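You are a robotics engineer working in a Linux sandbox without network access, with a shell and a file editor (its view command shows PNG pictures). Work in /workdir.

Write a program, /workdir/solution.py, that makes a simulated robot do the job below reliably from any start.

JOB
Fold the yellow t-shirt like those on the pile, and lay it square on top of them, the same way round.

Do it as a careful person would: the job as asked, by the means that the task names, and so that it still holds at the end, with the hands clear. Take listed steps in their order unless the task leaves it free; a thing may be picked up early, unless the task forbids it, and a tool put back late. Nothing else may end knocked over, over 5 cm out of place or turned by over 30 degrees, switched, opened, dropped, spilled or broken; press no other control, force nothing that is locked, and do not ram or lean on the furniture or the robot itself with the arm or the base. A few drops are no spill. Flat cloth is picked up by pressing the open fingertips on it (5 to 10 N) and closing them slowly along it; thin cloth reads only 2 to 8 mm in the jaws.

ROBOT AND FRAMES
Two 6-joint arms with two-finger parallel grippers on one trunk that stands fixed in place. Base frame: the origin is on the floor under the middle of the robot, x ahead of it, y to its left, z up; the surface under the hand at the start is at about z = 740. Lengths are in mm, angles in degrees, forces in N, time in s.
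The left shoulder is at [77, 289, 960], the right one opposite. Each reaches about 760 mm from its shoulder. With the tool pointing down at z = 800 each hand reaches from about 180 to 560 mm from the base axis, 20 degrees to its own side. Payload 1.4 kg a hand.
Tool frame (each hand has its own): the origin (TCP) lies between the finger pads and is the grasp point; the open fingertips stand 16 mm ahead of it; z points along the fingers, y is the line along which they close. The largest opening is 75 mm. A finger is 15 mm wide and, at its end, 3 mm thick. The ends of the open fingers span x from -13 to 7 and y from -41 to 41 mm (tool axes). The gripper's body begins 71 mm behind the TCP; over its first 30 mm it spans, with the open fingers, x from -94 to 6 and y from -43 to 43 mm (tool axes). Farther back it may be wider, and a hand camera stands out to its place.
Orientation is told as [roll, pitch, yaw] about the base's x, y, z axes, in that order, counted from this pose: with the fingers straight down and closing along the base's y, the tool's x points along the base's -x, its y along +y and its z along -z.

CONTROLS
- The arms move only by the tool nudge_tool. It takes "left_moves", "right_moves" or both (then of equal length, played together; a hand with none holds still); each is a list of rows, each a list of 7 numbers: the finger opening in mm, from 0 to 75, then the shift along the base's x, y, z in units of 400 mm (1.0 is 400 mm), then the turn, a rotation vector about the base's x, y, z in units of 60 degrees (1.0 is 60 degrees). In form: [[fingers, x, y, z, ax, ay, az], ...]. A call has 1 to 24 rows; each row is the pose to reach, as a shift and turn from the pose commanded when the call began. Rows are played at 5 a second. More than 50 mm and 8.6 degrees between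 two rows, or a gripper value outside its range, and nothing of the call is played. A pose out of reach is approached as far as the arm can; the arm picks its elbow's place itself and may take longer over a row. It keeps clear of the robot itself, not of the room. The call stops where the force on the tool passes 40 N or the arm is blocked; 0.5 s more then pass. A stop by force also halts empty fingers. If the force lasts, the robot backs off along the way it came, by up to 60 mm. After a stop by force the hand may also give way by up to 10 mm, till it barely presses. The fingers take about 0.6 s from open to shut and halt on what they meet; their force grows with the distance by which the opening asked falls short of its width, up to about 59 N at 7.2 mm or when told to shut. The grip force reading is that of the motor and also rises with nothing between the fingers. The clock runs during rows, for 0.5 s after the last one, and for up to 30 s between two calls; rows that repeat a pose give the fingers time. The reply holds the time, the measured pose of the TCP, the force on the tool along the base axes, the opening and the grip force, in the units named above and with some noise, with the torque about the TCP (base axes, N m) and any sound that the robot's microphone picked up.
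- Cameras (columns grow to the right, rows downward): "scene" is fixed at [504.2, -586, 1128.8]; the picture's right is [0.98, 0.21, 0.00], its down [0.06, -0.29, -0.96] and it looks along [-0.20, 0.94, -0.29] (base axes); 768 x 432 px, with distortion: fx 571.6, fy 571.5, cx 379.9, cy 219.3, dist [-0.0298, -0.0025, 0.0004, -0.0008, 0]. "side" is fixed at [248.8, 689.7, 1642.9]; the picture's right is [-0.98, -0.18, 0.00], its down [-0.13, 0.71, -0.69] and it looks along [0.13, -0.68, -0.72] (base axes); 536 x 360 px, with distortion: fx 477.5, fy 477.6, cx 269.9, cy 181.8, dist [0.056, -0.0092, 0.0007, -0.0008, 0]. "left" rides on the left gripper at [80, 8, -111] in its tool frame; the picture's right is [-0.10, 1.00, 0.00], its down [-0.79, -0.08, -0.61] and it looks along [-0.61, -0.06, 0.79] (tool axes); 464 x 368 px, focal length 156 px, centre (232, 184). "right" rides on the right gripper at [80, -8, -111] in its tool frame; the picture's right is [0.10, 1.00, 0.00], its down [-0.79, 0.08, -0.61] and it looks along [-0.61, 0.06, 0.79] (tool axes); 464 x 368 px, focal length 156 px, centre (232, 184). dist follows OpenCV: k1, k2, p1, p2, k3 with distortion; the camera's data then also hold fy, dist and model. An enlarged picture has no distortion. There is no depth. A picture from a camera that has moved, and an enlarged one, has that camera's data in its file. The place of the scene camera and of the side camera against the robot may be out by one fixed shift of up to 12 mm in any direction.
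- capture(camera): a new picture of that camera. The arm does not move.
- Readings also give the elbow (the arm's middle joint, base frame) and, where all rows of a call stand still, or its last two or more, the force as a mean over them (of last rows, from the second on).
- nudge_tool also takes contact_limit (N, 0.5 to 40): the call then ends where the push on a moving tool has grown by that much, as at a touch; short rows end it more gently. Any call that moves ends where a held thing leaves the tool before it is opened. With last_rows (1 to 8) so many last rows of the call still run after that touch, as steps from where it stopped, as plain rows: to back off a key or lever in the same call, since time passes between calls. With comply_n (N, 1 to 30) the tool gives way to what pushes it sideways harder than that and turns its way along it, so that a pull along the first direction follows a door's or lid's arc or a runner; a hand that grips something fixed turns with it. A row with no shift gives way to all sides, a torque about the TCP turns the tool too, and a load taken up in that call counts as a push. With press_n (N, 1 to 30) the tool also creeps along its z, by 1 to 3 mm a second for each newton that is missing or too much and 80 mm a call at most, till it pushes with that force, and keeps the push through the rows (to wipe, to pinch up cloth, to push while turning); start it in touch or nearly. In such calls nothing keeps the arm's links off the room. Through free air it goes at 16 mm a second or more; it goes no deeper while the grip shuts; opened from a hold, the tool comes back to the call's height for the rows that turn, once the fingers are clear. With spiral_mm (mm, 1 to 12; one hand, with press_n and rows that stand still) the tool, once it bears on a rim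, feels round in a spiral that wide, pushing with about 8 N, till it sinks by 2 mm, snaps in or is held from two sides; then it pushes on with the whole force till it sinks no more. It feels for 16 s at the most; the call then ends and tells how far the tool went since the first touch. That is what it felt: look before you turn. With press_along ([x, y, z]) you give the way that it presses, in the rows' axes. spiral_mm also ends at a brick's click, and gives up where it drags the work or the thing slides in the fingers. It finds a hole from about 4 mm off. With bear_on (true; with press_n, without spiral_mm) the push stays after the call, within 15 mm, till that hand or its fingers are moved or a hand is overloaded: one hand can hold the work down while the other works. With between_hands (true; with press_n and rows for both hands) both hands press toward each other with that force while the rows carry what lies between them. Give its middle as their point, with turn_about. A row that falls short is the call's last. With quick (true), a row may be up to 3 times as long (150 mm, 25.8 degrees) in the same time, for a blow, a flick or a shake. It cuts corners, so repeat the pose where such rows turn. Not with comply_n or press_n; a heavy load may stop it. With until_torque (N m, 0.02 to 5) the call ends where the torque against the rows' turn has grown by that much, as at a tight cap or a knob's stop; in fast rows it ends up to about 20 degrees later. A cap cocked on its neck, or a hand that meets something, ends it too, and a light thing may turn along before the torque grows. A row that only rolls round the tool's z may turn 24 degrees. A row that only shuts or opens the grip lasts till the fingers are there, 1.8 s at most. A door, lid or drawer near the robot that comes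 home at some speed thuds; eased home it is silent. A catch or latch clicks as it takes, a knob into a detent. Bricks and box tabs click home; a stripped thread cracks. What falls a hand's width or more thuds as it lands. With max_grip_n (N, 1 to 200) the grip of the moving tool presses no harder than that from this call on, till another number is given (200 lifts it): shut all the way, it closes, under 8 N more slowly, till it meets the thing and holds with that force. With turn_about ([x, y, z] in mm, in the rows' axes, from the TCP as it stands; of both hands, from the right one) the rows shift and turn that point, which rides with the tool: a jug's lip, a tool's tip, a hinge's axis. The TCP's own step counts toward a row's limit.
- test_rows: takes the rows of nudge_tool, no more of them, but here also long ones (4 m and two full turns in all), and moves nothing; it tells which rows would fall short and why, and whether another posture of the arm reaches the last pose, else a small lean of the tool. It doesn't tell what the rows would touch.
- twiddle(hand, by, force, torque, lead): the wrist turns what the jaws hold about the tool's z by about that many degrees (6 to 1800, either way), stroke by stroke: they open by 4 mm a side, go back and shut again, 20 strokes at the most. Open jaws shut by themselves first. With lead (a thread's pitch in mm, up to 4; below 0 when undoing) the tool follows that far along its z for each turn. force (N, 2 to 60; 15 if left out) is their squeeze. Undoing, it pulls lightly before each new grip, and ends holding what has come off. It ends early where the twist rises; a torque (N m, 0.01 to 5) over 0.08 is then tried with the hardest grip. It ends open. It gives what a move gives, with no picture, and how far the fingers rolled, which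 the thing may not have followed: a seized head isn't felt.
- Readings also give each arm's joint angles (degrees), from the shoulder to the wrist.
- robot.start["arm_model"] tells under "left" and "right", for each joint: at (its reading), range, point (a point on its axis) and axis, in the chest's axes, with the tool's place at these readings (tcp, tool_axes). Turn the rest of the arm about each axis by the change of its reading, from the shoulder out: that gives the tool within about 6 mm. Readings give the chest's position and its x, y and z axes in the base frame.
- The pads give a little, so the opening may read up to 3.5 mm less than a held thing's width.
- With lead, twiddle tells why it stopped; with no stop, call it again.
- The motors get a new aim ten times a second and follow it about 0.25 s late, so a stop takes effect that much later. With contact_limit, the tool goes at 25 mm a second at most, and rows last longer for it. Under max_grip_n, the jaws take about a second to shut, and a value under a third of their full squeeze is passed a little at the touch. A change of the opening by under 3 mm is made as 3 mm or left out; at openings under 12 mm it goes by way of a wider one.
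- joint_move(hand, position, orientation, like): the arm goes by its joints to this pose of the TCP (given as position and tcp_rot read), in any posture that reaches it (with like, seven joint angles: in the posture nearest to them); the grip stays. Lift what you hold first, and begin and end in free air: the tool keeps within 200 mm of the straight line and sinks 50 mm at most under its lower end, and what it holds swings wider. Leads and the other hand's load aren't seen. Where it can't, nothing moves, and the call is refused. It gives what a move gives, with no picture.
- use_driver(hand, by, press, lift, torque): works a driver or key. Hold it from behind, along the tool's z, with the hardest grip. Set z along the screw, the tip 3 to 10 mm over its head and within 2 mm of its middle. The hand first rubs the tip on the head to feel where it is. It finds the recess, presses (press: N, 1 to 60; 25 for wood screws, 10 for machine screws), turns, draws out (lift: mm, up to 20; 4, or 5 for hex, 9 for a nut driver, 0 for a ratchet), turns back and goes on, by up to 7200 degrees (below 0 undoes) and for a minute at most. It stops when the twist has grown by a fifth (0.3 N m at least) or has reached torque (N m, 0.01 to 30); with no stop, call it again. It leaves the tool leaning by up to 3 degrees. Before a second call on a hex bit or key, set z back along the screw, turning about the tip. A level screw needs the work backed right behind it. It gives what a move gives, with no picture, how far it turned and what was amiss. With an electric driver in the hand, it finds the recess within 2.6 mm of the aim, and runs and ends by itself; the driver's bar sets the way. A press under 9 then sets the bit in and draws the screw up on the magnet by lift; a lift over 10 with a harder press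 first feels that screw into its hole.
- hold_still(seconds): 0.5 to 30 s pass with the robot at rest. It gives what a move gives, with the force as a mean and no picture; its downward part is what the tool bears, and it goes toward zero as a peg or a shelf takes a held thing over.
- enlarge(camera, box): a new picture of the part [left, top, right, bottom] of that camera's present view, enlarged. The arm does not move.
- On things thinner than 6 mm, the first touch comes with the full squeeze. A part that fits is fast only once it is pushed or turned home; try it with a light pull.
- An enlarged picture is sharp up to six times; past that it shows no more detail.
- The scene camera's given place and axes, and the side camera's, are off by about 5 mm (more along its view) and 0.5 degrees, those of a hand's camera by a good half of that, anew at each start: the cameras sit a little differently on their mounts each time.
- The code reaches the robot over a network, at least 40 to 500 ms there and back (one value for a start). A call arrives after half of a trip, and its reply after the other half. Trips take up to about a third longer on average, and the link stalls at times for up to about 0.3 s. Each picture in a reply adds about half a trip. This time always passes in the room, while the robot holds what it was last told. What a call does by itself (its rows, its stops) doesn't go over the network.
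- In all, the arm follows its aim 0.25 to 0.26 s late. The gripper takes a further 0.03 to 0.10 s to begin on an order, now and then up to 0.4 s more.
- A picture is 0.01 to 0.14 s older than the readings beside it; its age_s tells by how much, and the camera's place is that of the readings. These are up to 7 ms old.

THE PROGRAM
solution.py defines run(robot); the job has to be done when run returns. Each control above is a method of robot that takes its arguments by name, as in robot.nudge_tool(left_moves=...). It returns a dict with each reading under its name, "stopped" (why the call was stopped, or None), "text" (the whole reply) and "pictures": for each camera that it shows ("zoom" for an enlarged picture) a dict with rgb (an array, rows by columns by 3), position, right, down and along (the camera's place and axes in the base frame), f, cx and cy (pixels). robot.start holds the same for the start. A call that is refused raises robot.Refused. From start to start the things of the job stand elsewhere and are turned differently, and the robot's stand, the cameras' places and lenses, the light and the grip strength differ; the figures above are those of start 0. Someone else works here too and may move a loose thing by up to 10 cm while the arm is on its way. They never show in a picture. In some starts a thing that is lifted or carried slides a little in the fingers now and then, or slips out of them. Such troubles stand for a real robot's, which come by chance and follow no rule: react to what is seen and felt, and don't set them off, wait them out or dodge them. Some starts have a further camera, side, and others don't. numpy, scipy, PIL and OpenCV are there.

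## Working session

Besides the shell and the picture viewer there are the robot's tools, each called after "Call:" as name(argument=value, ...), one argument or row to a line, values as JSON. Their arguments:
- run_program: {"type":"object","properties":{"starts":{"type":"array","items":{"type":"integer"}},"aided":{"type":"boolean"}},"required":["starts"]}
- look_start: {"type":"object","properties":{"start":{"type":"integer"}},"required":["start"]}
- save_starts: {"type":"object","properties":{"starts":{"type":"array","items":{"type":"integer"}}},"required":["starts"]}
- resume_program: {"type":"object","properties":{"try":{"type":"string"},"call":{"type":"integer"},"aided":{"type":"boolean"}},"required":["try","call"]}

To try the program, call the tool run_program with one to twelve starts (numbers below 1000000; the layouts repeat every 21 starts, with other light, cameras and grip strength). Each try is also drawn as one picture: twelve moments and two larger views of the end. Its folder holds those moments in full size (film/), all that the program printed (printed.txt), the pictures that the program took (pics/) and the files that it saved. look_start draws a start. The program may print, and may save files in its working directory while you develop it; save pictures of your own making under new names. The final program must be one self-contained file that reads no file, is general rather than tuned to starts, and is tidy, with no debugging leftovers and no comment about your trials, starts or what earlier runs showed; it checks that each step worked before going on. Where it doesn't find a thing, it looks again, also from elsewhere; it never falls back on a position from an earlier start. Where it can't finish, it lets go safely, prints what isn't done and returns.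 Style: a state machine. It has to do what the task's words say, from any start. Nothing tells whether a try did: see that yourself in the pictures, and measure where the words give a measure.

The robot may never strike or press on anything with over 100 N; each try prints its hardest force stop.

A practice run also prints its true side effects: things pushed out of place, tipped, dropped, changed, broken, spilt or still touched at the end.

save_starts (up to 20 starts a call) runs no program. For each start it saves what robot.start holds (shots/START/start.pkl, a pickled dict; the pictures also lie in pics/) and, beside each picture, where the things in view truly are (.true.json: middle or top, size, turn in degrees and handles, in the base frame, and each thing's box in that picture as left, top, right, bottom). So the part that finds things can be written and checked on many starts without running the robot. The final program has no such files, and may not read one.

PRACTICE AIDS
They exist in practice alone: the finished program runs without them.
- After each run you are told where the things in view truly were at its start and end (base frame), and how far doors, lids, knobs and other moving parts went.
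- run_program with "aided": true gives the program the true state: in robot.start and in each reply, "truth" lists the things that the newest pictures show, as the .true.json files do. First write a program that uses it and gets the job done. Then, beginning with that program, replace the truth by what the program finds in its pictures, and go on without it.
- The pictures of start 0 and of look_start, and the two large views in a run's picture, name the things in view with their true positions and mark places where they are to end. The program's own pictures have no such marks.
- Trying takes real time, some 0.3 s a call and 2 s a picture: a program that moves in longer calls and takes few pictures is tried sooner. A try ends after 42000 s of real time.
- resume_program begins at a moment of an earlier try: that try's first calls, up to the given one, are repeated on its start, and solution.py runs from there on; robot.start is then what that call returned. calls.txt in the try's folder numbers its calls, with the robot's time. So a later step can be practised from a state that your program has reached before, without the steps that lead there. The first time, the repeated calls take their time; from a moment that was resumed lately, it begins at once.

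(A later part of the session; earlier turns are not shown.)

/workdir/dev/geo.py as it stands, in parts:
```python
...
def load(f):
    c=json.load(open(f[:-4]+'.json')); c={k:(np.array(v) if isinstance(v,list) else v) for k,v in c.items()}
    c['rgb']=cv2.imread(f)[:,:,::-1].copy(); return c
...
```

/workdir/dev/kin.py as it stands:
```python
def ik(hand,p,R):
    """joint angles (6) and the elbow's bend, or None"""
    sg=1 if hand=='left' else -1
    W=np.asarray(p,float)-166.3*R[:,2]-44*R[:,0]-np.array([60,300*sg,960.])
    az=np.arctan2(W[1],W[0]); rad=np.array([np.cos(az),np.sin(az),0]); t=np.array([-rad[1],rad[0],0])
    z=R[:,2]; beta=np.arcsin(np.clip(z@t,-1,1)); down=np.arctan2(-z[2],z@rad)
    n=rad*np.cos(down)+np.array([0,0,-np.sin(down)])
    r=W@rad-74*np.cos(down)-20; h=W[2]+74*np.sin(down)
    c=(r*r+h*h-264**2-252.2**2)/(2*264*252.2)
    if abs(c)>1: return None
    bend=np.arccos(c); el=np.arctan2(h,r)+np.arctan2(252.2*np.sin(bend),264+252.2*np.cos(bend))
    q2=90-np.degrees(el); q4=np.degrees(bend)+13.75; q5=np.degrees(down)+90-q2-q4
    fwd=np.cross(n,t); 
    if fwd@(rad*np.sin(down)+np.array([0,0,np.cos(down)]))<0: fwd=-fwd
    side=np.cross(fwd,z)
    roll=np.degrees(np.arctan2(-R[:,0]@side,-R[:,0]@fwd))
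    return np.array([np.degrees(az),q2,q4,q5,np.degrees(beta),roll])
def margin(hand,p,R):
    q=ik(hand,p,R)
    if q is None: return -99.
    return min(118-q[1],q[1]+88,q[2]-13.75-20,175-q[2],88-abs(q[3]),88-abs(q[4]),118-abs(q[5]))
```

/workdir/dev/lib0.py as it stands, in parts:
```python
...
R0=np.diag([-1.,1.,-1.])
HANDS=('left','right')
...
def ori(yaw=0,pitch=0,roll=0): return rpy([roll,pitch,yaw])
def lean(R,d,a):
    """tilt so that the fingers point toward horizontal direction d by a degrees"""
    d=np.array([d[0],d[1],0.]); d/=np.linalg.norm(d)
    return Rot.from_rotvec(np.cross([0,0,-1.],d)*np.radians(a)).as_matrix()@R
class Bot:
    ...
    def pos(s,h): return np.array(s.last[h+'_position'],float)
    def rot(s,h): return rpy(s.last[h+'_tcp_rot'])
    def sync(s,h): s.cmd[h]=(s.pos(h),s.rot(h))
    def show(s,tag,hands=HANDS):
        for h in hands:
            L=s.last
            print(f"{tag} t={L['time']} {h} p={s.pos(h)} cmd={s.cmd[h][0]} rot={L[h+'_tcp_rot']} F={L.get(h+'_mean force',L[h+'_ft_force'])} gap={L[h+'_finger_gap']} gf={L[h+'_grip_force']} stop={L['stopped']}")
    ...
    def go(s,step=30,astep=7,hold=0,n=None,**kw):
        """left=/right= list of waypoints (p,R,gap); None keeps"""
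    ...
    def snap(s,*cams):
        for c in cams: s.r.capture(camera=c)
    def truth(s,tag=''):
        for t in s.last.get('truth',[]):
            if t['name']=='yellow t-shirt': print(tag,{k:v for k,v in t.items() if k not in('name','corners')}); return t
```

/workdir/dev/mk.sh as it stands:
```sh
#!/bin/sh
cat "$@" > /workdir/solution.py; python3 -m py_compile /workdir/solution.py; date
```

View /workdir/dev/t2.png

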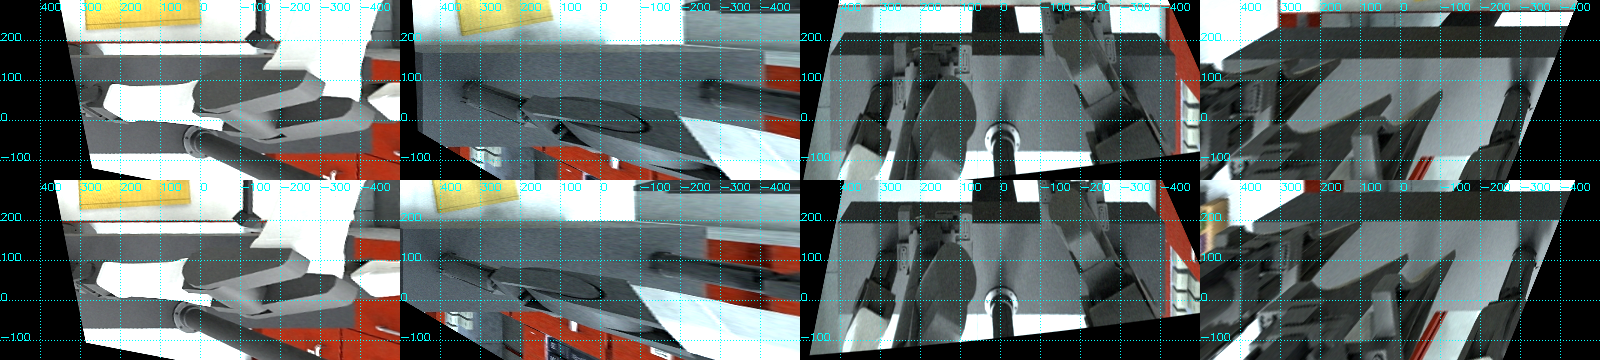

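```bash
cd /workdir; cat >> dev/kin.py <<'E'
TOOL_BALLS=np.array([[0,25,0,12],[0,-25,0,12],[88,0,-121,22],[45,0,-120,12],[-44,0,-130,34],[-44,0,-170,34]]+[[x,y,-86,19] for x in(-78,-44,-10) for y in(-27,27)]+[[-25,y,-50,20] for y in(-22,22)],float)
def balls(hand,p,R):
    sg=1 if hand=='left' else -1
    B=np.c_[np.asarray(p)+TOOL_BALLS[:,:3]@R.T,TOOL_BALLS[:,3]]
    q=ik(hand,p,R)
    if q is None: return B
    az,q2,q4,q5=np.radians(q[:4]); rad=np.array([np.cos(az),np.sin(az),0]); up=np.array([0,0,1.])
    dirn=lambda a: rad*np.cos(a)+up*np.sin(a)
    S=np.array([60,300*sg,960.])+20*rad; E=S+264*dirn(np.pi/2-q2); P5=E+252.2*dirn(np.pi/2-q2-q4+np.radians(13.75))
    W=np.asarray(p)-166.3*R[:,2]-44*R[:,0]; fwd=dirn(np.pi-q2-q4-q5)
    more=[np.r_[W+45*fwd,34],np.r_[P5,38],np.r_[(W+P5)/2,36]]+[np.r_[E+(P5-E)*t,36] for t in(0,.25,.5,.75)]
    return np.vstack([B,more])
def bar_gap(B):
    d=np.maximum(np.maximum(np.array([-80,-430,805])-B[:,:3],B[:,:3]-np.array([162,430,862])),0)
    return (np.linalg.norm(d,axis=1)-B[:,3]).min()
def arm_gap(A,B):
    return (np.linalg.norm(A[:,None,:3]-B[None,:,:3],axis=2)-A[:,None,3]-B[None,:,3]).min()
def radial(hand,p): 
    return np.array([p[0]-60,p[1]-(300 if hand=='left' else -300)])
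def reachable(hand,tip,R,need=4):
    """pose for the fingertips at tip, leaning outward no more than needed"""
    for a in range(0,75,3):
        Q=lean(R,radial(hand,tip),a); p=np.asarray(tip)-16*Q[:,2]
        if margin(hand,p,Q)>=need: return p,Q,a
    return np.asarray(tip)-16*R[:,2],R,99
E
cat > dev/s1.py <<'E'
exec(open('dev/lib0.py').read()); exec(open('dev/kin.py').read())
def flat(hand,xy,yaw,pitch):
    R=ori(yaw,-pitch); p=np.r_[xy,742]-16*R[:,2]; return p,R
print(ori(0,-20)[:,2])
for al in (-30,-45,-60,-75,-90):
  u=np.array([np.cos(np.radians(al)),np.sin(np.radians(al))]); v=np.array([-u[1],u[0]])
  for C in ([400,80],[430,80],[460,80],[400,130],[430,130],[460,130]):
    C=np.array(C,float); o=[]
    hem=C-208*u; sh=C+185*u
    for name,h,q in (('hem','left',hem),('sh','right',sh)):
      for yaw in (al,al+180):
        res=[]
        for t,z in ((-95,0),(-70,370),(70,215),(62,157)):
            p,R,a=reachable(h,np.r_[q+t*v,742+z],ori(yaw)); res.append((a,int(bar_gap(balls(h,p,R)))))
        if max(r[0] for r in res)<99: o.append(f"{name}{yaw}:{[r[0] for r in res]} bar{min(r[1] for r in res)}")
    best=None
    for yl in (al-90,al-75,al+90):
     for yr in (al+90,):
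      for pl in range(-40,41,10):
       for pr in range(-10,41,10):
        pL,RL=flat('left',C+78*v,yl,pl); pR,RR=flat('right',C-78*v,yr,pr)
        A=balls('left',pL,RL);B=balls('right',pR,RR)
        s=min(margin('left',pL,RL)*3,margin('right',pR,RR)*3,arm_gap(A,B),bar_gap(B),B[2:,2].min()-765)
        if best is None or s>best[0]: best=(int(s),yl,pl,yr,pr)
    print(al,C,'nearx',int(min((C-223*u-95*v)[0],(C+200*u-95*v)[0])),'miny',int((C+205*u-95*v)[1]),' '.join(o),'HALF',best)
E
python3 dev/s1.py
```

```text
[ 0.3  0.  -0.9]
-30 [400.  80.] nearx 159 miny -104 hem-30:[0, 30, 0, 0] bar-13 sh-30:[3, 42, 45, 36] bar208 HALF (47, 60, -20, 60, 20)
-30 [430.  80.] nearx 189 miny -104 hem-30:[0, 30, 0, 0] bar-5 sh-30:[9, 48, 48, 42] bar208 HALF (47, 60, -20, 60, 20)
-30 [460.  80.] nearx 219 miny -104 hem-30:[0, 27, 0, 0] bar-5 sh-30:[15, 51, 54, 48] bar207 HALF (47, 60, -20, 60, 20)
-30 [400. 130.] nearx 159 miny -54 hem-30:[0, 36, 0, 0] bar-13 sh-30:[6, 45, 48, 42] bar197 HALF (47, 60, -20, 60, 20)
-30 [430. 130.] nearx 189 miny -54 hem-30:[0, 33, 0, 0] bar-5 sh-30:[12, 51, 54, 48] bar198 HALF (47, 60, -20, 60, 20)
-30 [460. 130.] nearx 219 miny -54 hem-30:[0, 30, 0, 0] bar-5 sh-30:[18, 54, 63, 57] bar197 HALF (47, 60, -20, 60, 20)
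-45 [400.  80.] nearx 175 miny -132 hem-45:[0, 33, 0, 0] bar-7 sh-45:[0, 33, 33, 27] bar218 sh135:[0, 27, 30, 21] bar208 HALF (47, 45, -20, 45, 20)
-45 [430.  80.] nearx 205 miny -132 hem-45:[0, 30, 0, 0] bar-5 sh-45:[0, 36, 39, 33] bar226 sh135:[0, 30, 33, 27] bar226 HALF (46, -120, 20, 45, 30)
-45 [460.  80.] nearx 235 miny -132 hem-45:[0, 30, 0, 0] bar5 sh-45:[0, 42, 45, 39] bar205 sh135:[0, 33, 39, 33] bar224 HALF (44, -120, 20, 45, 30)
-45 [400. 130.] nearx 175 miny -82 hem-45:[0, 36, 0, 0] bar-7 sh-45:[0, 36, 39, 33] bar218 sh135:[0, 30, 36, 27] bar208 HALF (47, 45, -20, 45, 20)
-45 [430. 130.] nearx 205 miny -82 hem-45:[0, 33, 0, 0] bar-5 sh-45:[0, 39, 45, 39] bar209 sh135:[0, 33, 39, 33] bar217 HALF (43, 45, -10, 45, 30)
-45 [460. 130.] nearx 235 miny -82 hem-45:[0, 30, 0, 0] bar5 sh-45:[3, 45, 51, 45] bar196 sh135:[0, 39, 45, 39] bar200 HALF (39, -120, 10, 45, 30)
-60 [400.  80.] nearx 206 miny -145 hem-60:[0, 33, 0, 0] bar-3 hem120:[66, 48, 0, 0] bar-38 sh-60:[0, 27, 24, 15] bar182 sh120:[0, 27, 21, 15] bar166 HALF (25, 30, -10, 30, 20)
-60 [430.  80.] nearx 236 miny -145 hem-60:[0, 30, 0, 0] bar19 sh-60:[0, 27, 27, 21] bar212 sh120:[0, 27, 27, 21] bar196 HALF (27, -135, 0, 30, 30)
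-60 [460.  80.] nearx 266 miny -145 hem-60:[0, 27, 0, 0] bar47 sh-60:[0, 30, 33, 27] bar238 sh120:[0, 30, 33, 27] bar226 HALF (26, -135, 0, 30, 30)
-60 [400. 130.] nearx 206 miny -95 hem-60:[0, 36, 0, 0] bar-3 hem120:[60, 42, 0, 0] bar-36 sh-60:[0, 27, 27, 21] bar182 sh120:[0, 27, 27, 21] bar166 HALF (25, 30, -10, 30, 20)
-60 [430. 130.] nearx 236 miny -95 hem-60:[0, 30, 0, 0] bar19 sh-60:[0, 30, 33, 27] bar212 sh120:[0, 30, 33, 27] bar196 HALF (25, 30, 0, 30, 40)
-60 [460. 130.] nearx 266 miny -95 hem-60:[0, 27, 0, 0] bar47 sh-60:[0, 33, 39, 30] bar227 sh120:[0, 33, 39, 30] bar220 HALF (25, 30, 0, 30, 40)
-75 [400.  80.] nearx 250 miny -142 hem-75:[0, 30, 0, 0] bar49 hem105:[0, 30, 0, 0] bar27 sh-75:[0, 24, 12, 3] bar150 sh105:[0, 24, 15, 6] bar128 HALF (1, 15, 0, 15, 20)
-75 [430.  80.] nearx 280 miny -142 hem-75:[0, 27, 0, 0] bar79 hem105:[0, 27, 0, 0] bar57 sh-75:[0, 24, 15, 9] bar180 sh105:[0, 27, 18, 12] bar158 HALF (17, 15, 10, 15, 40)
-75 [460.  80.] nearx 310 miny -142 hem-75:[0, 27, 3, 0] bar108 hem105:[0, 24, 0, 0] bar87 sh-75:[0, 24, 21, 15] bar209 sh105:[0, 27, 24, 18] bar188 HALF (17, 15, 10, 15, 40)
-75 [400. 130.] nearx 250 miny -92 hem-75:[0, 30, 0, 0] bar49 hem105:[0, 30, 0, 0] bar27 sh-75:[0, 24, 15, 6] bar150 sh105:[0, 27, 21, 12] bar128 HALF (15, 15, -10, 15, 20)
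-75 [430. 130.] nearx 280 miny -92 hem-75:[0, 27, 0, 0] bar79 hem105:[0, 27, 0, 0] bar57 sh-75:[0, 24, 21, 12] bar180 sh105:[0, 27, 24, 18] bar158 HALF (22, 15, 0, 15, 40)
-75 [460. 130.] nearx 310 miny -92 hem-75:[0, 24, 3, 0] bar108 hem105:[0, 24, 0, 0] bar87 sh-75:[0, 27, 24, 18] bar209 sh105:[0, 30, 30, 24] bar188 HALF (17, 15, 10, 15, 40)
-90 [400.  80.] nearx 305 miny -125 hem-90:[0, 24, 0, 0] bar97 hem90:[0, 24, 0, 0] bar97 sh90:[0, 27, 9, 0] bar97 HALF (1, 0, 0, 0, 20)
-90 [430.  80.] nearx 335 miny -125 hem-90:[0, 24, 3, 0] bar127 hem90:[0, 24, 3, 0] bar127 sh90:[0, 27, 12, 3] bar127 HALF (15, 0, 10, 0, 40)
-90 [460.  80.] nearx 365 miny -125 hem-90:[0, 24, 9, 0] bar157 hem90:[0, 24, 6, 0] bar157 sh90:[0, 27, 18, 9] bar157 HALF (10, 0, 20, 0, 40)
-90 [400. 130.] nearx 305 miny -75 hem-90:[0, 24, 0, 0] bar97 hem90:[0, 27, 3, 0] bar97 sh90:[0, 27, 12, 3] bar97 HALF (1, 0, 0, 0, 20)
-90 [430. 130.] nearx 335 miny -75 hem-90:[0, 24, 3, 0] bar127 hem90:[0, 24, 6, 0] bar127 sh90:[0, 27, 18, 9] bar127 HALF (17, 0, 0, 0, 30)
-90 [460. 130.] nearx 365 miny -75 hem-90:[0, 24, 6, 0] bar157 hem90:[0, 24, 9, 0] bar157 sh90:[0, 30, 21, 15] bar157 HALF (17, 0, 10, 0, 40)
```

```bash
cd /workdir; cat >> dev/lib0.py <<'E'
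def uv(al): 
    a=np.radians(al); return np.array([np.cos(a),np.sin(a)]),np.array([-np.sin(a),np.cos(a)])
def Rz(a): return Rot.from_euler('z',a,degrees=True).as_matrix()
def ang(d): return np.degrees(np.arctan2(d[1],d[0]))
def tip(b,h): return b.pos(h)+16*b.rot(h)[:,2]
T0=[time.time()]
def log(b,tag,hands=HANDS):
    t=time.time(); print(f'--- {tag} wall {t-T0[0]:.0f}'); T0[0]=t; b.show('',hands)
def pinch(b,spec,gap=30,force=7,nclose=3,z=742,mode='press',grip=None):
    """spec: hand -> (xy,R)"""
    at=lambda h,dz:np.r_[spec[h][0],z+dz]-16*spec[h][1][:,2]
    b.go(step=45,astep=8,**{h:[(at(h,70),spec[h][1],gap)] for h in spec})
    b.go(step=25,hold=1,**{h:[(at(h,14),spec[h][1],gap)] for h in spec})
    err={h:(at(h,0)-b.pos(h))*[1,1,0] for h in spec}
    log(b,'hover',spec)
    if mode=='press':
        b.go(step=25,**{h:[(at(h,-2)+.7*err[h],)] for h in spec})
        b.go(n=4,press_n=force,press_along=[0,0,-1],**{h:[(None,)] for h in spec}); log(b,'pressed',spec)
        b.go(n=nclose,press_n=force,press_along=[0,0,-1],**{h:[(None,None,0)] for h in spec})
    else:
        b.go(step=12,hold=1,**{h:[(at(h,-mode)+.7*err[h],)] for h in spec}); log(b,'pressed',spec)
        b.go(n=nclose,**{h:[(None,None,0)] for h in spec},**({'max_grip_n':grip} if grip else {}))
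    log(b,'closed',spec)
    for h in spec: print('   tip',h,tip(b,h),'want',spec[h][0])
    if mode=='press':
        for h in spec: b.sync(h)
def find_pinch(h,xy,yaws,pitches=(0,10,-10,20,-20,30,35,40)):
    for pt in pitches:
        for y in yaws:
            R=ori(y,-pt); p=np.r_[xy,742]-16*R[:,2]
            if margin(h,p,R)>=3 and margin(h,p+[0,0,70],R)>=0 and bar_gap(balls(h,p,R))>8: return R
PARK={'left':([300,330,930],ori(-10),None),'right':([300,-300,930],ori(10),None)}
def release(b,gap=22,up=70,hands=HANDS):
    b.go(n=1,**{h:[(None,None,gap)] for h in hands})
    b.go(step=25,**{h:[(b.cmd[h][0]-25*b.cmd[h][1][:,2]+[0,0,10],),(b.cmd[h][0]-35*b.cmd[h][1][:,2]+[0,0,up],)] for h in hands})
def survey(b,tag):
    b.go(step=48,astep=8.4,left=([310,200,1000],ori(-20,-5),75),right=([310,-120,1000],ori(20,-5),75))
    b.snap('scene','side','left','right'); log(b,tag); return b.truth(tag)
E
cat > dev/e2.py <<'E'
VAR={310.6:dict(drag=1,gap=30,mode='press',ncl=3,t0=-75),
     267.6:dict(drag=2,gap=40,mode=20,ncl=2,t0=-75),
     300.6:dict(drag=1,gap=40,mode=20,ncl=1,t0=-100),
     314.2:dict(drag=2,gap=30,mode='press',ncl=1,t0=-100)}
def frame(t):
    c=np.array(t['own_corners'])[:,:2]; o=(c[0]+c[1])/2; al=ang(np.array(t['neck'][:2])-o); return o,al
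def run(robot):
    b=Bot(robot); V=VAR[robot.start['left_position'][0]]; print(V)
    o,al=frame(b.truth()); u,v=uv(al)
    AL=-60; C=np.array([450.,110]); U,Vv=uv(AL); O=C-223*U
    la=(70,120) if V['drag']==1 else (190,130)
    RL=find_pinch('left',o+la[0]*u+la[1]*v,[al+60,al+45,al+30])
    for a in range(290,100,-15):
        RR=find_pinch('right',o+a*u-135*v,[al+60,al+45,al+30],(0,10,20,30))
        if RR is not None: break
    loc={'left':la,'right':(a,-135)}; print(loc)
    pinch(b,{'left':(o+la[0]*u+la[1]*v,RL),'right':(o+a*u-135*v,RR)},gap=V['gap'],mode=V['mode'],nclose=V['ncl'])
    R={'left':RL,'right':RR}; W={h:[] for h in HANDS}
    mid0=o+223*u
    for s in (0,.2,.4,.6,.8,1):
        A=al+(AL-al)*s**1.5; uu,vv=uv(A); m=mid0+(C-mid0)*min(1,s*1.5)
        for h in HANDS:
            p,Q,_=reachable(h,np.r_[m+(loc[h][0]-223)*uu+loc[h][1]*vv,758],Rz(A-al)@R[h]); W[h].append((p,Q))
    b.go(step=20,**W); log(b,'dragged'); b.snap('side')
    release(b,30)
    t=survey(b,'after drag')
    c=np.array(t['own_corners'])[:,:2]; nk=np.array(t['neck'][:2])
    e=(c[0]-c[1])/np.linalg.norm(c[0]-c[1]); ph=c[1]+69*e+18*np.array([e[1],-e[0]])
    A=ang(c[2]-nk)-ang([346-434.6,-252.3]); uu,vv=uv(A); ps=nk+(404-434.6)*uu-97*vv
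    al=ang(ps-ph); L=np.linalg.norm(ps-ph); print('line',ph,ps,al,L)
    R={'left':find_pinch('left',ph,[al]),'right':find_pinch('right',ps,[al])}
    pinch(b,{'left':(ph,R['left']),'right':(ps,R['right'])},gap=V['gap'],mode=V['mode'],nclose=V['ncl'])
    b.snap('left','right')
    L=np.linalg.norm(tip(b,'left')-tip(b,'right'))+3
    def line(path,step):
        W={h:[] for h in HANDS}
        for t,z,ln in path:
            for h,s in (('left',-1),('right',1)):
                p,Q,a=reachable(h,np.r_[C+(s*L/2-12)*U+t*Vv,740+z],lean(ori(AL),Vv,ln)); W[h].append((p,Q))
        b.go(step=step,**W)
    line([(-70,80,0),(-50,190,10)],25); b.snap('scene','side'); log(b,'half up')
    line([(-70,290,20),(V['t0']-15,380,25)],25); b.snap('scene','side'); log(b,'up'); b.truth()
    line([(V['t0'],350,25),(0,280,25),(65,215,25)],18); b.snap('scene','side'); log(b,'out'); b.truth()
    line([(62,160,20),(-20,80,15)],18); b.snap('scene','side'); log(b,'back'); b.truth()
    line([(-75,25,10),(-90,4,10)],15); b.snap('scene','side','left','right'); log(b,'down'); b.truth()
    release(b,22)
    t=survey(b,'after zigzag')
    nk=np.array(t['neck'][:2]); c=np.array(t['own_corners'])[:,:2]; al=ang(nk-(c[0]+c[1])/2); u,v=uv(al); M=nk-(434.6-211)*u
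    print('mid',M,al)
    R={'left':ori(al-75,-15),'right':ori(al+90,-28)}
    pinch(b,{'left':(M+74*v,R['left']),'right':(M-74*v,R['right'])},gap=V['gap']+15,mode=V['mode'],nclose=V['ncl'],z=745)
    b.snap('left','right')
    w=np.linalg.norm(tip(b,'left')-tip(b,'right'))/2+2
    A2=-10; F=np.array([300.,60]); u2,v2=uv(A2)
    def half(path,step):
        W={h:[] for h in HANDS}
        for m,z,A,ln in path:
            uu,vv=uv(A)
            for h,s in (('left',1),('right',-1)):
                p,Q,a=reachable(h,np.r_[m+s*w*vv,740+z],lean(Rz(A-al)@R[h],uu,ln)); W[h].append((p,Q))
        b.go(step=step,**W)
    half([(M,130,al,0)],25); b.snap('scene','side'); log(b,'h half up')
    half([(M,255,al,0),(F+240*u2,255,A2,20)],25); b.snap('scene','side'); log(b,'h up'); b.truth()
    half([(F+110*u2,110,A2,20)],18); b.snap('scene','side')
    half([(F+20*u2,25,A2,15),(F,8,A2,15)],18); b.snap('scene','side','left','right'); log(b,'h down'); b.truth()
    release(b,28)
    survey(b,'after half')
E
cat > dev/fake.py <<'E'
"""dry run of solution.py: kinematic fake robot that checks row limits, reach and clearance"""
import sys,pickle,json,glob,copy,numpy as np
G={}; exec(open('/workdir/solution.py').read(),G)
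K={}; exec(open('/workdir/dev/lib0.py').read(),K); exec(open('/workdir/dev/kin.py').read(),K)
Rot=K['Rot']
class Fake:
    class Refused(Exception): pass
    def __init__(s,i,truths=None):
        s.start=pickle.load(open(f'/workdir/shots/{i}/start.pkl','rb'))
        th={}
        for f in glob.glob(f'/workdir/shots/{i}/pics/*.true.json'):
            for t in json.load(open(f))['things']: th[(t['name'],tuple(t['centre']))]=t
        s.start['truth']=list(th.values()); s.st=dict(s.start); s.n=0; s.truths=truths
        s.p={h:np.array(s.st[h+'_position']) for h in K['HANDS']}; s.R={h:K['rpy'](s.st[h+'_tcp_rot']) for h in K['HANDS']}
    def nudge_tool(s,left_moves=None,right_moves=None,**kw):
        s.n+=1; M={h:m for h,m in (('left',left_moves),('right',right_moves)) if m}
        p0=dict(s.p); R0=dict(s.R); worst=[99,99,99,999]
        for k in range(len(next(iter(M.values())))):
            for h,m in M.items():
                r=m[k]; p=p0[h]+400*np.array(r[1:4]); R=Rot.from_rotvec(60*np.array(r[4:]),degrees=True).as_matrix()@R0[h]
                assert np.linalg.norm(p-s.p[h])<=50 and np.degrees(Rot.from_matrix(R@s.R[h].T).magnitude())<=8.6 and 0<=r[0]<=75
                s.p[h]=p; s.R[h]=R; s.st[h+'_finger_gap']=max(r[0],4)
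            B={h:K['balls'](h,s.p[h],s.R[h]) for h in s.p}
            worst=np.minimum(worst,[K['margin']('left',s.p['left'],s.R['left']),K['margin']('right',s.p['right'],s.R['right']),min(K['bar_gap'](B[h]) for h in B),K['arm_gap'](B['left'],B['right'])])
            s.st['time']+=.2
        s.st['time']+=.75
        if min(worst[:2])<0 or min(worst[2:])<5: print('!!! call',s.n,worst,s.p,file=sys.stderr)
        for h in s.p:
            s.st[h+'_position']=list(s.p[h]); s.st[h+'_tcp_rot']=list(np.round(Rot.from_matrix(s.R[h]@K['R0']).as_euler('xyz',degrees=True),1))
        if s.truths: s.truths(s)
        return dict(s.st)
    def capture(s,camera): s.st['time']+=.25; return dict(s.st)
    def enlarge(s,**k): return dict(s.st)
    def hold_still(s,**k): return dict(s.st)
def truths(s):
    if s.n>=8:
        U,V=K['uv'](-60); O=np.array([450.,110])-223*U; P=lambda a,b:list(O+a*U+b*V)+[742]
        s.st['truth']=[dict(name='yellow t-shirt',own_corners=[P(0,166),P(0,-166),P(346,-252),P(346,252)],neck=P(434.6,0))]+[t for t in s.start['truth'] if t['name']!='yellow t-shirt']
if __name__=='__main__':
    for i in sys.argv[1:]:
        print('start',i,file=sys.stderr); f=Fake(int(i),truths); G['run'](f); print('time',f.st['time'],file=sys.stderr)
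E
dev/mk.sh dev/lib0.py dev/kin.py dev/e2.py; python3 dev/fake.py 0 1 7 14 >/dev/null
```

```text
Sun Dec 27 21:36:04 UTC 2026start 0
!!! call 23 [-0.6 14.4 78.4 26.7] {'left': array([511. , 160.3, 830.5]), 'right': array([373.4,  79.6, 829.1])}
!!! call 24 [-0.6 54.2 73.  36.5] {'left': array([511. , 160.3, 774.5]), 'right': array([373.4,  79.6, 773.1])}
!!! call 25 [-0.6 56.9 73.  36.5] {'left': array([511. , 160.3, 758.5]), 'right': array([373.4,  79.6, 757.1])}
!!! call 26 [-0.6 56.9 73.  36.5] {'left': array([511. , 160.3, 758.5]), 'right': array([373.4,  79.6, 757.1])}
!!! call 27 [-0.6 56.9 73.  36.5] {'left': array([511. , 160.3, 758.5]), 'right': array([373.4,  79.6, 757.1])}
!!! call 28 [-0.8 46.7 72.4 37.1] {'left': array([512.7, 161.3, 885.5]), 'right': array([371.7,  78.6, 884.1])}
!!! call 29 [-99.   16.   99.   26.1] {'left': array([ 544. ,   98.2, 1009.2]), 'right': array([ 517.1,  -63.1, 1008.3])}
time 79.25000000000033
start 1
!!! call 7 [-10.3  19.2  99.  145.4] {'left': array([540.9, 204.6, 878.7]), 'right': array([366.6, -15.5, 879. ])}
!!! call 21 [-0.7 14.4 78.4 26.7] {'left': array([511. , 160.3, 830.5]), 'right': array([373.4,  79.6, 829.1])}
!!! call 22 [-0.7 54.2 72.9 36.4] {'left': array([511. , 160.3, 774.5]), 'right': array([373.4,  79.6, 773.1])}
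!!! call 23 [-0.7 56.8 72.9 36.4] {'left': array([511. , 160.3, 740.5]), 'right': array([373.4,  79.6, 739.1])}
!!! call 24 [-0.7 57.3 72.9 36.4] {'left': array([511. , 160.3, 740.5]), 'right': array([373.4,  79.6, 739.1])}
!!! call 25 [-0.9 46.7 72.3 37.1] {'left': array([512.7, 161.3, 885.5]), 'right': array([371.7,  78.6, 884.1])}
!!! call 26 [-99.   16.   99.   26.1] {'left': array([ 544. ,   98.2, 1009.2]), 'right': array([ 517.1,  -63.1, 1008.3])}
time 76.4000000000003
start 7
!!! call 21 [-0.7 14.4 78.4 26.7] {'left': array([511. , 160.3, 830.5]), 'right': array([373.4,  79.6, 829.1])}
!!! call 22 [-0.7 54.2 72.9 36.4] {'left': array([511. , 160.3, 774.5]), 'right': array([373.4,  79.6, 773.1])}
!!! call 23 [-0.7 56.8 72.9 36.4] {'left': array([511. , 160.3, 740.5]), 'right': array([373.4,  79.6, 739.1])}
!!! call 24 [-0.7 57.3 72.9 36.4] {'left': array([511. , 160.3, 740.5]), 'right': array([373.4,  79.6, 739.1])}
!!! call 25 [-0.9 46.7 72.3 37.1] {'left': array([512.7, 161.3, 885.5]), 'right': array([371.7,  78.6, 884.1])}
!!! call 26 [-99.   16.   99.   26.1] {'left': array([ 544. ,   98.2, 1009.2]), 'right': array([ 517.1,  -63.1, 1008.3])}
time 75.40000000000029
start 14
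!!! call 8 [-10.3  32.1  75.7 150. ] {'left': array([540.9, 204.6, 878.7]), 'right': array([357.7, -15.5, 878.2])}
!!! call 23 [-0.7 14.4 78.4 26.6] {'left': array([511. , 160.3, 830.5]), 'right': array([373.4,  79.6, 829.1])}
!!! call 24 [-0.7 54.2 72.9 36.4] {'left': array([511. , 160.3, 774.5]), 'right': array([373.4,  79.6, 773.1])}
!!! call 25 [-0.7 56.9 72.9 36.4] {'left': array([511. , 160.3, 758.5]), 'right': array([373.4,  79.6, 757.1])}
!!! call 26 [-0.7 56.9 72.9 36.4] {'left': array([511. , 160.3, 758.5]), 'right': array([373.4,  79.6, 757.1])}
!!! call 27 [-0.7 56.9 72.9 36.4] {'left': array([511. , 160.3, 758.5]), 'right': array([373.4,  79.6, 757.1])}
!!! call 28 [-0.9 46.7 72.4 37.1] {'left': array([512.7, 161.3, 885.5]), 'right': array([371.7,  78.6, 884.1])}
!!! call 29 [-99.   16.   99.   26.1] {'left': array([ 544. ,   98.2, 1009.2]), 'right': array([ 517.1,  -63.1, 1008.3])}
time 78.25000000000033
```

```bash
cd /workdir; python3 - <<'E'
s=open('dev/lib0.py').read()
s=s.replace("""    b.go(step=25,**{h:[(b.cmd[h][0]-25*b.cmd[h][1][:,2]+[0,0,10],),(b.cmd[h][0]-35*b.cmd[h][1][:,2]+[0,0,up],)] for h in hands})""",
"""    b.go(step=25,**{h:[(b.cmd[h][0]-25*b.cmd[h][1][:,2]+[0,0,10],),reachable(h,b.cmd[h][0]-19*b.cmd[h][1][:,2]+[0,0,up],b.cmd[h][1])[:2]] for h in hands})""")
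s=s.replace("[(at(h,70),spec[h][1],gap)]","[reachable(h,np.r_[spec[h][0],z+70],spec[h][1])[:2]+(gap,)]")
open('dev/lib0.py','w').write(s)
s=open('dev/e2.py').read()
s=s.replace("R={'left':ori(al-75,-15),'right':ori(al+90,-28)}","R={'left':ori(al+90,6),'right':ori(al+90,-30)}").replace("A2=-10","A2=-30").replace("F=np.array([300.,60])","F=np.array([310.,130])")
open('dev/e2.py','w').write(s)
E
dev/mk.sh dev/lib0.py dev/kin.py dev/e2.py; python3 dev/fake.py 0 1 7 14 >/dev/null
```

```text
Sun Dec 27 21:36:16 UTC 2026start 0
!!! call 29 [ 5.9 21.4 99.  -9. ] {'left': array([ 550.6,   80.6, 1009.3]), 'right': array([ 471.7,  -60.4, 1008. ])}
!!! call 31 [38.8 56.4 -1.  29.2] {'left': array([345.3, 199.3, 763.4]), 'right': array([264.9,  59. , 761.4])}
!!! call 32 [38.8 56.7 -1.  29.2] {'left': array([345.3, 199.3, 763.4]), 'right': array([264.9,  59. , 761.4])}
!!! call 33 [ 38.9  54.7 -12.1  36.4] {'left': array([339.3, 207. , 867. ]), 'right': array([249.4,  47.8, 860.7])}
time 77.4500000000003
start 1
!!! call 26 [ 5.8 21.4 99.  -9. ] {'left': array([ 550.6,   80.6, 1009.3]), 'right': array([ 471.7,  -60.4, 1008. ])}
!!! call 28 [38.8 56.4 -1.1 29.2] {'left': array([345.3, 199.3, 763.4]), 'right': array([264.9,  59. , 761.4])}
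!!! call 29 [38.8 56.7 -1.1 29.2] {'left': array([345.3, 199.3, 763.4]), 'right': array([264.9,  59. , 761.4])}
!!! call 30 [ 38.9  54.7 -12.2  36.4] {'left': array([339.3, 207. , 867. ]), 'right': array([249.4,  47.8, 860.7])}
time 74.60000000000028
start 7
!!! call 26 [ 5.8 21.4 99.  -9. ] {'left': array([ 550.6,   80.6, 1009.3]), 'right': array([ 471.7,  -60.4, 1008. ])}
!!! call 28 [38.8 56.4 -1.1 29.2] {'left': array([345.3, 199.3, 763.4]), 'right': array([264.9,  59. , 761.4])}
!!! call 29 [38.8 56.7 -1.1 29.2] {'left': array([345.3, 199.3, 763.4]), 'right': array([264.9,  59. , 761.4])}
!!! call 30 [ 38.9  54.7 -12.2  36.4] {'left': array([339.3, 207. , 867. ]), 'right': array([249.4,  47.8, 860.7])}
time 73.60000000000026
start 14
!!! call 29 [ 5.8 21.4 99.  -9. ] {'left': array([ 550.6,   80.6, 1009.3]), 'right': array([ 471.7,  -60.4, 1008. ])}
!!! call 31 [38.8 56.4 -1.1 29.2] {'left': array([345.3, 199.3, 763.4]), 'right': array([264.9,  59. , 761.4])}
!!! call 32 [38.8 56.7 -1.1 29.2] {'left': array([345.3, 199.3, 763.4]), 'right': array([264.9,  59. , 761.4])}
!!! call 33 [ 38.9  54.7 -12.2  36.4] {'left': array([339.3, 207. , 867. ]), 'right': array([249.4,  47.8, 860.7])}
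time 76.45000000000029
```

```bash
cd /workdir; python3 - <<'E'
s=open('dev/e2.py').read()
s=s.replace("F=np.array([310.,130])","F=np.array([350.,130])").replace("half([(M,255,al,0),(F+240*u2,255,A2,20)],25)","half([(M,255,al,22),(F+240*u2,255,A2,42)],25)").replace("half([(F+110*u2,110,A2,20)],18)","half([(F+110*u2,110,A2,25)],18)").replace("half([(F+20*u2,25,A2,15),(F,8,A2,15)],18)","half([(F+20*u2,25,A2,12),(F,8,A2,10)],18)").replace("half([(M,130,al,0)],25)","half([(M,130,al,8)],25)")
open('dev/e2.py','w').write(s)
E
dev/mk.sh dev/lib0.py dev/kin.py dev/e2.py; python3 dev/fake.py 0 1 7 14 >/dev/null
```

```text
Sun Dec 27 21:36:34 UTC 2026start 0
time 77.6500000000003
start 1
time 74.80000000000028
start 7
time 73.80000000000027
start 14
time 76.65000000000029
```

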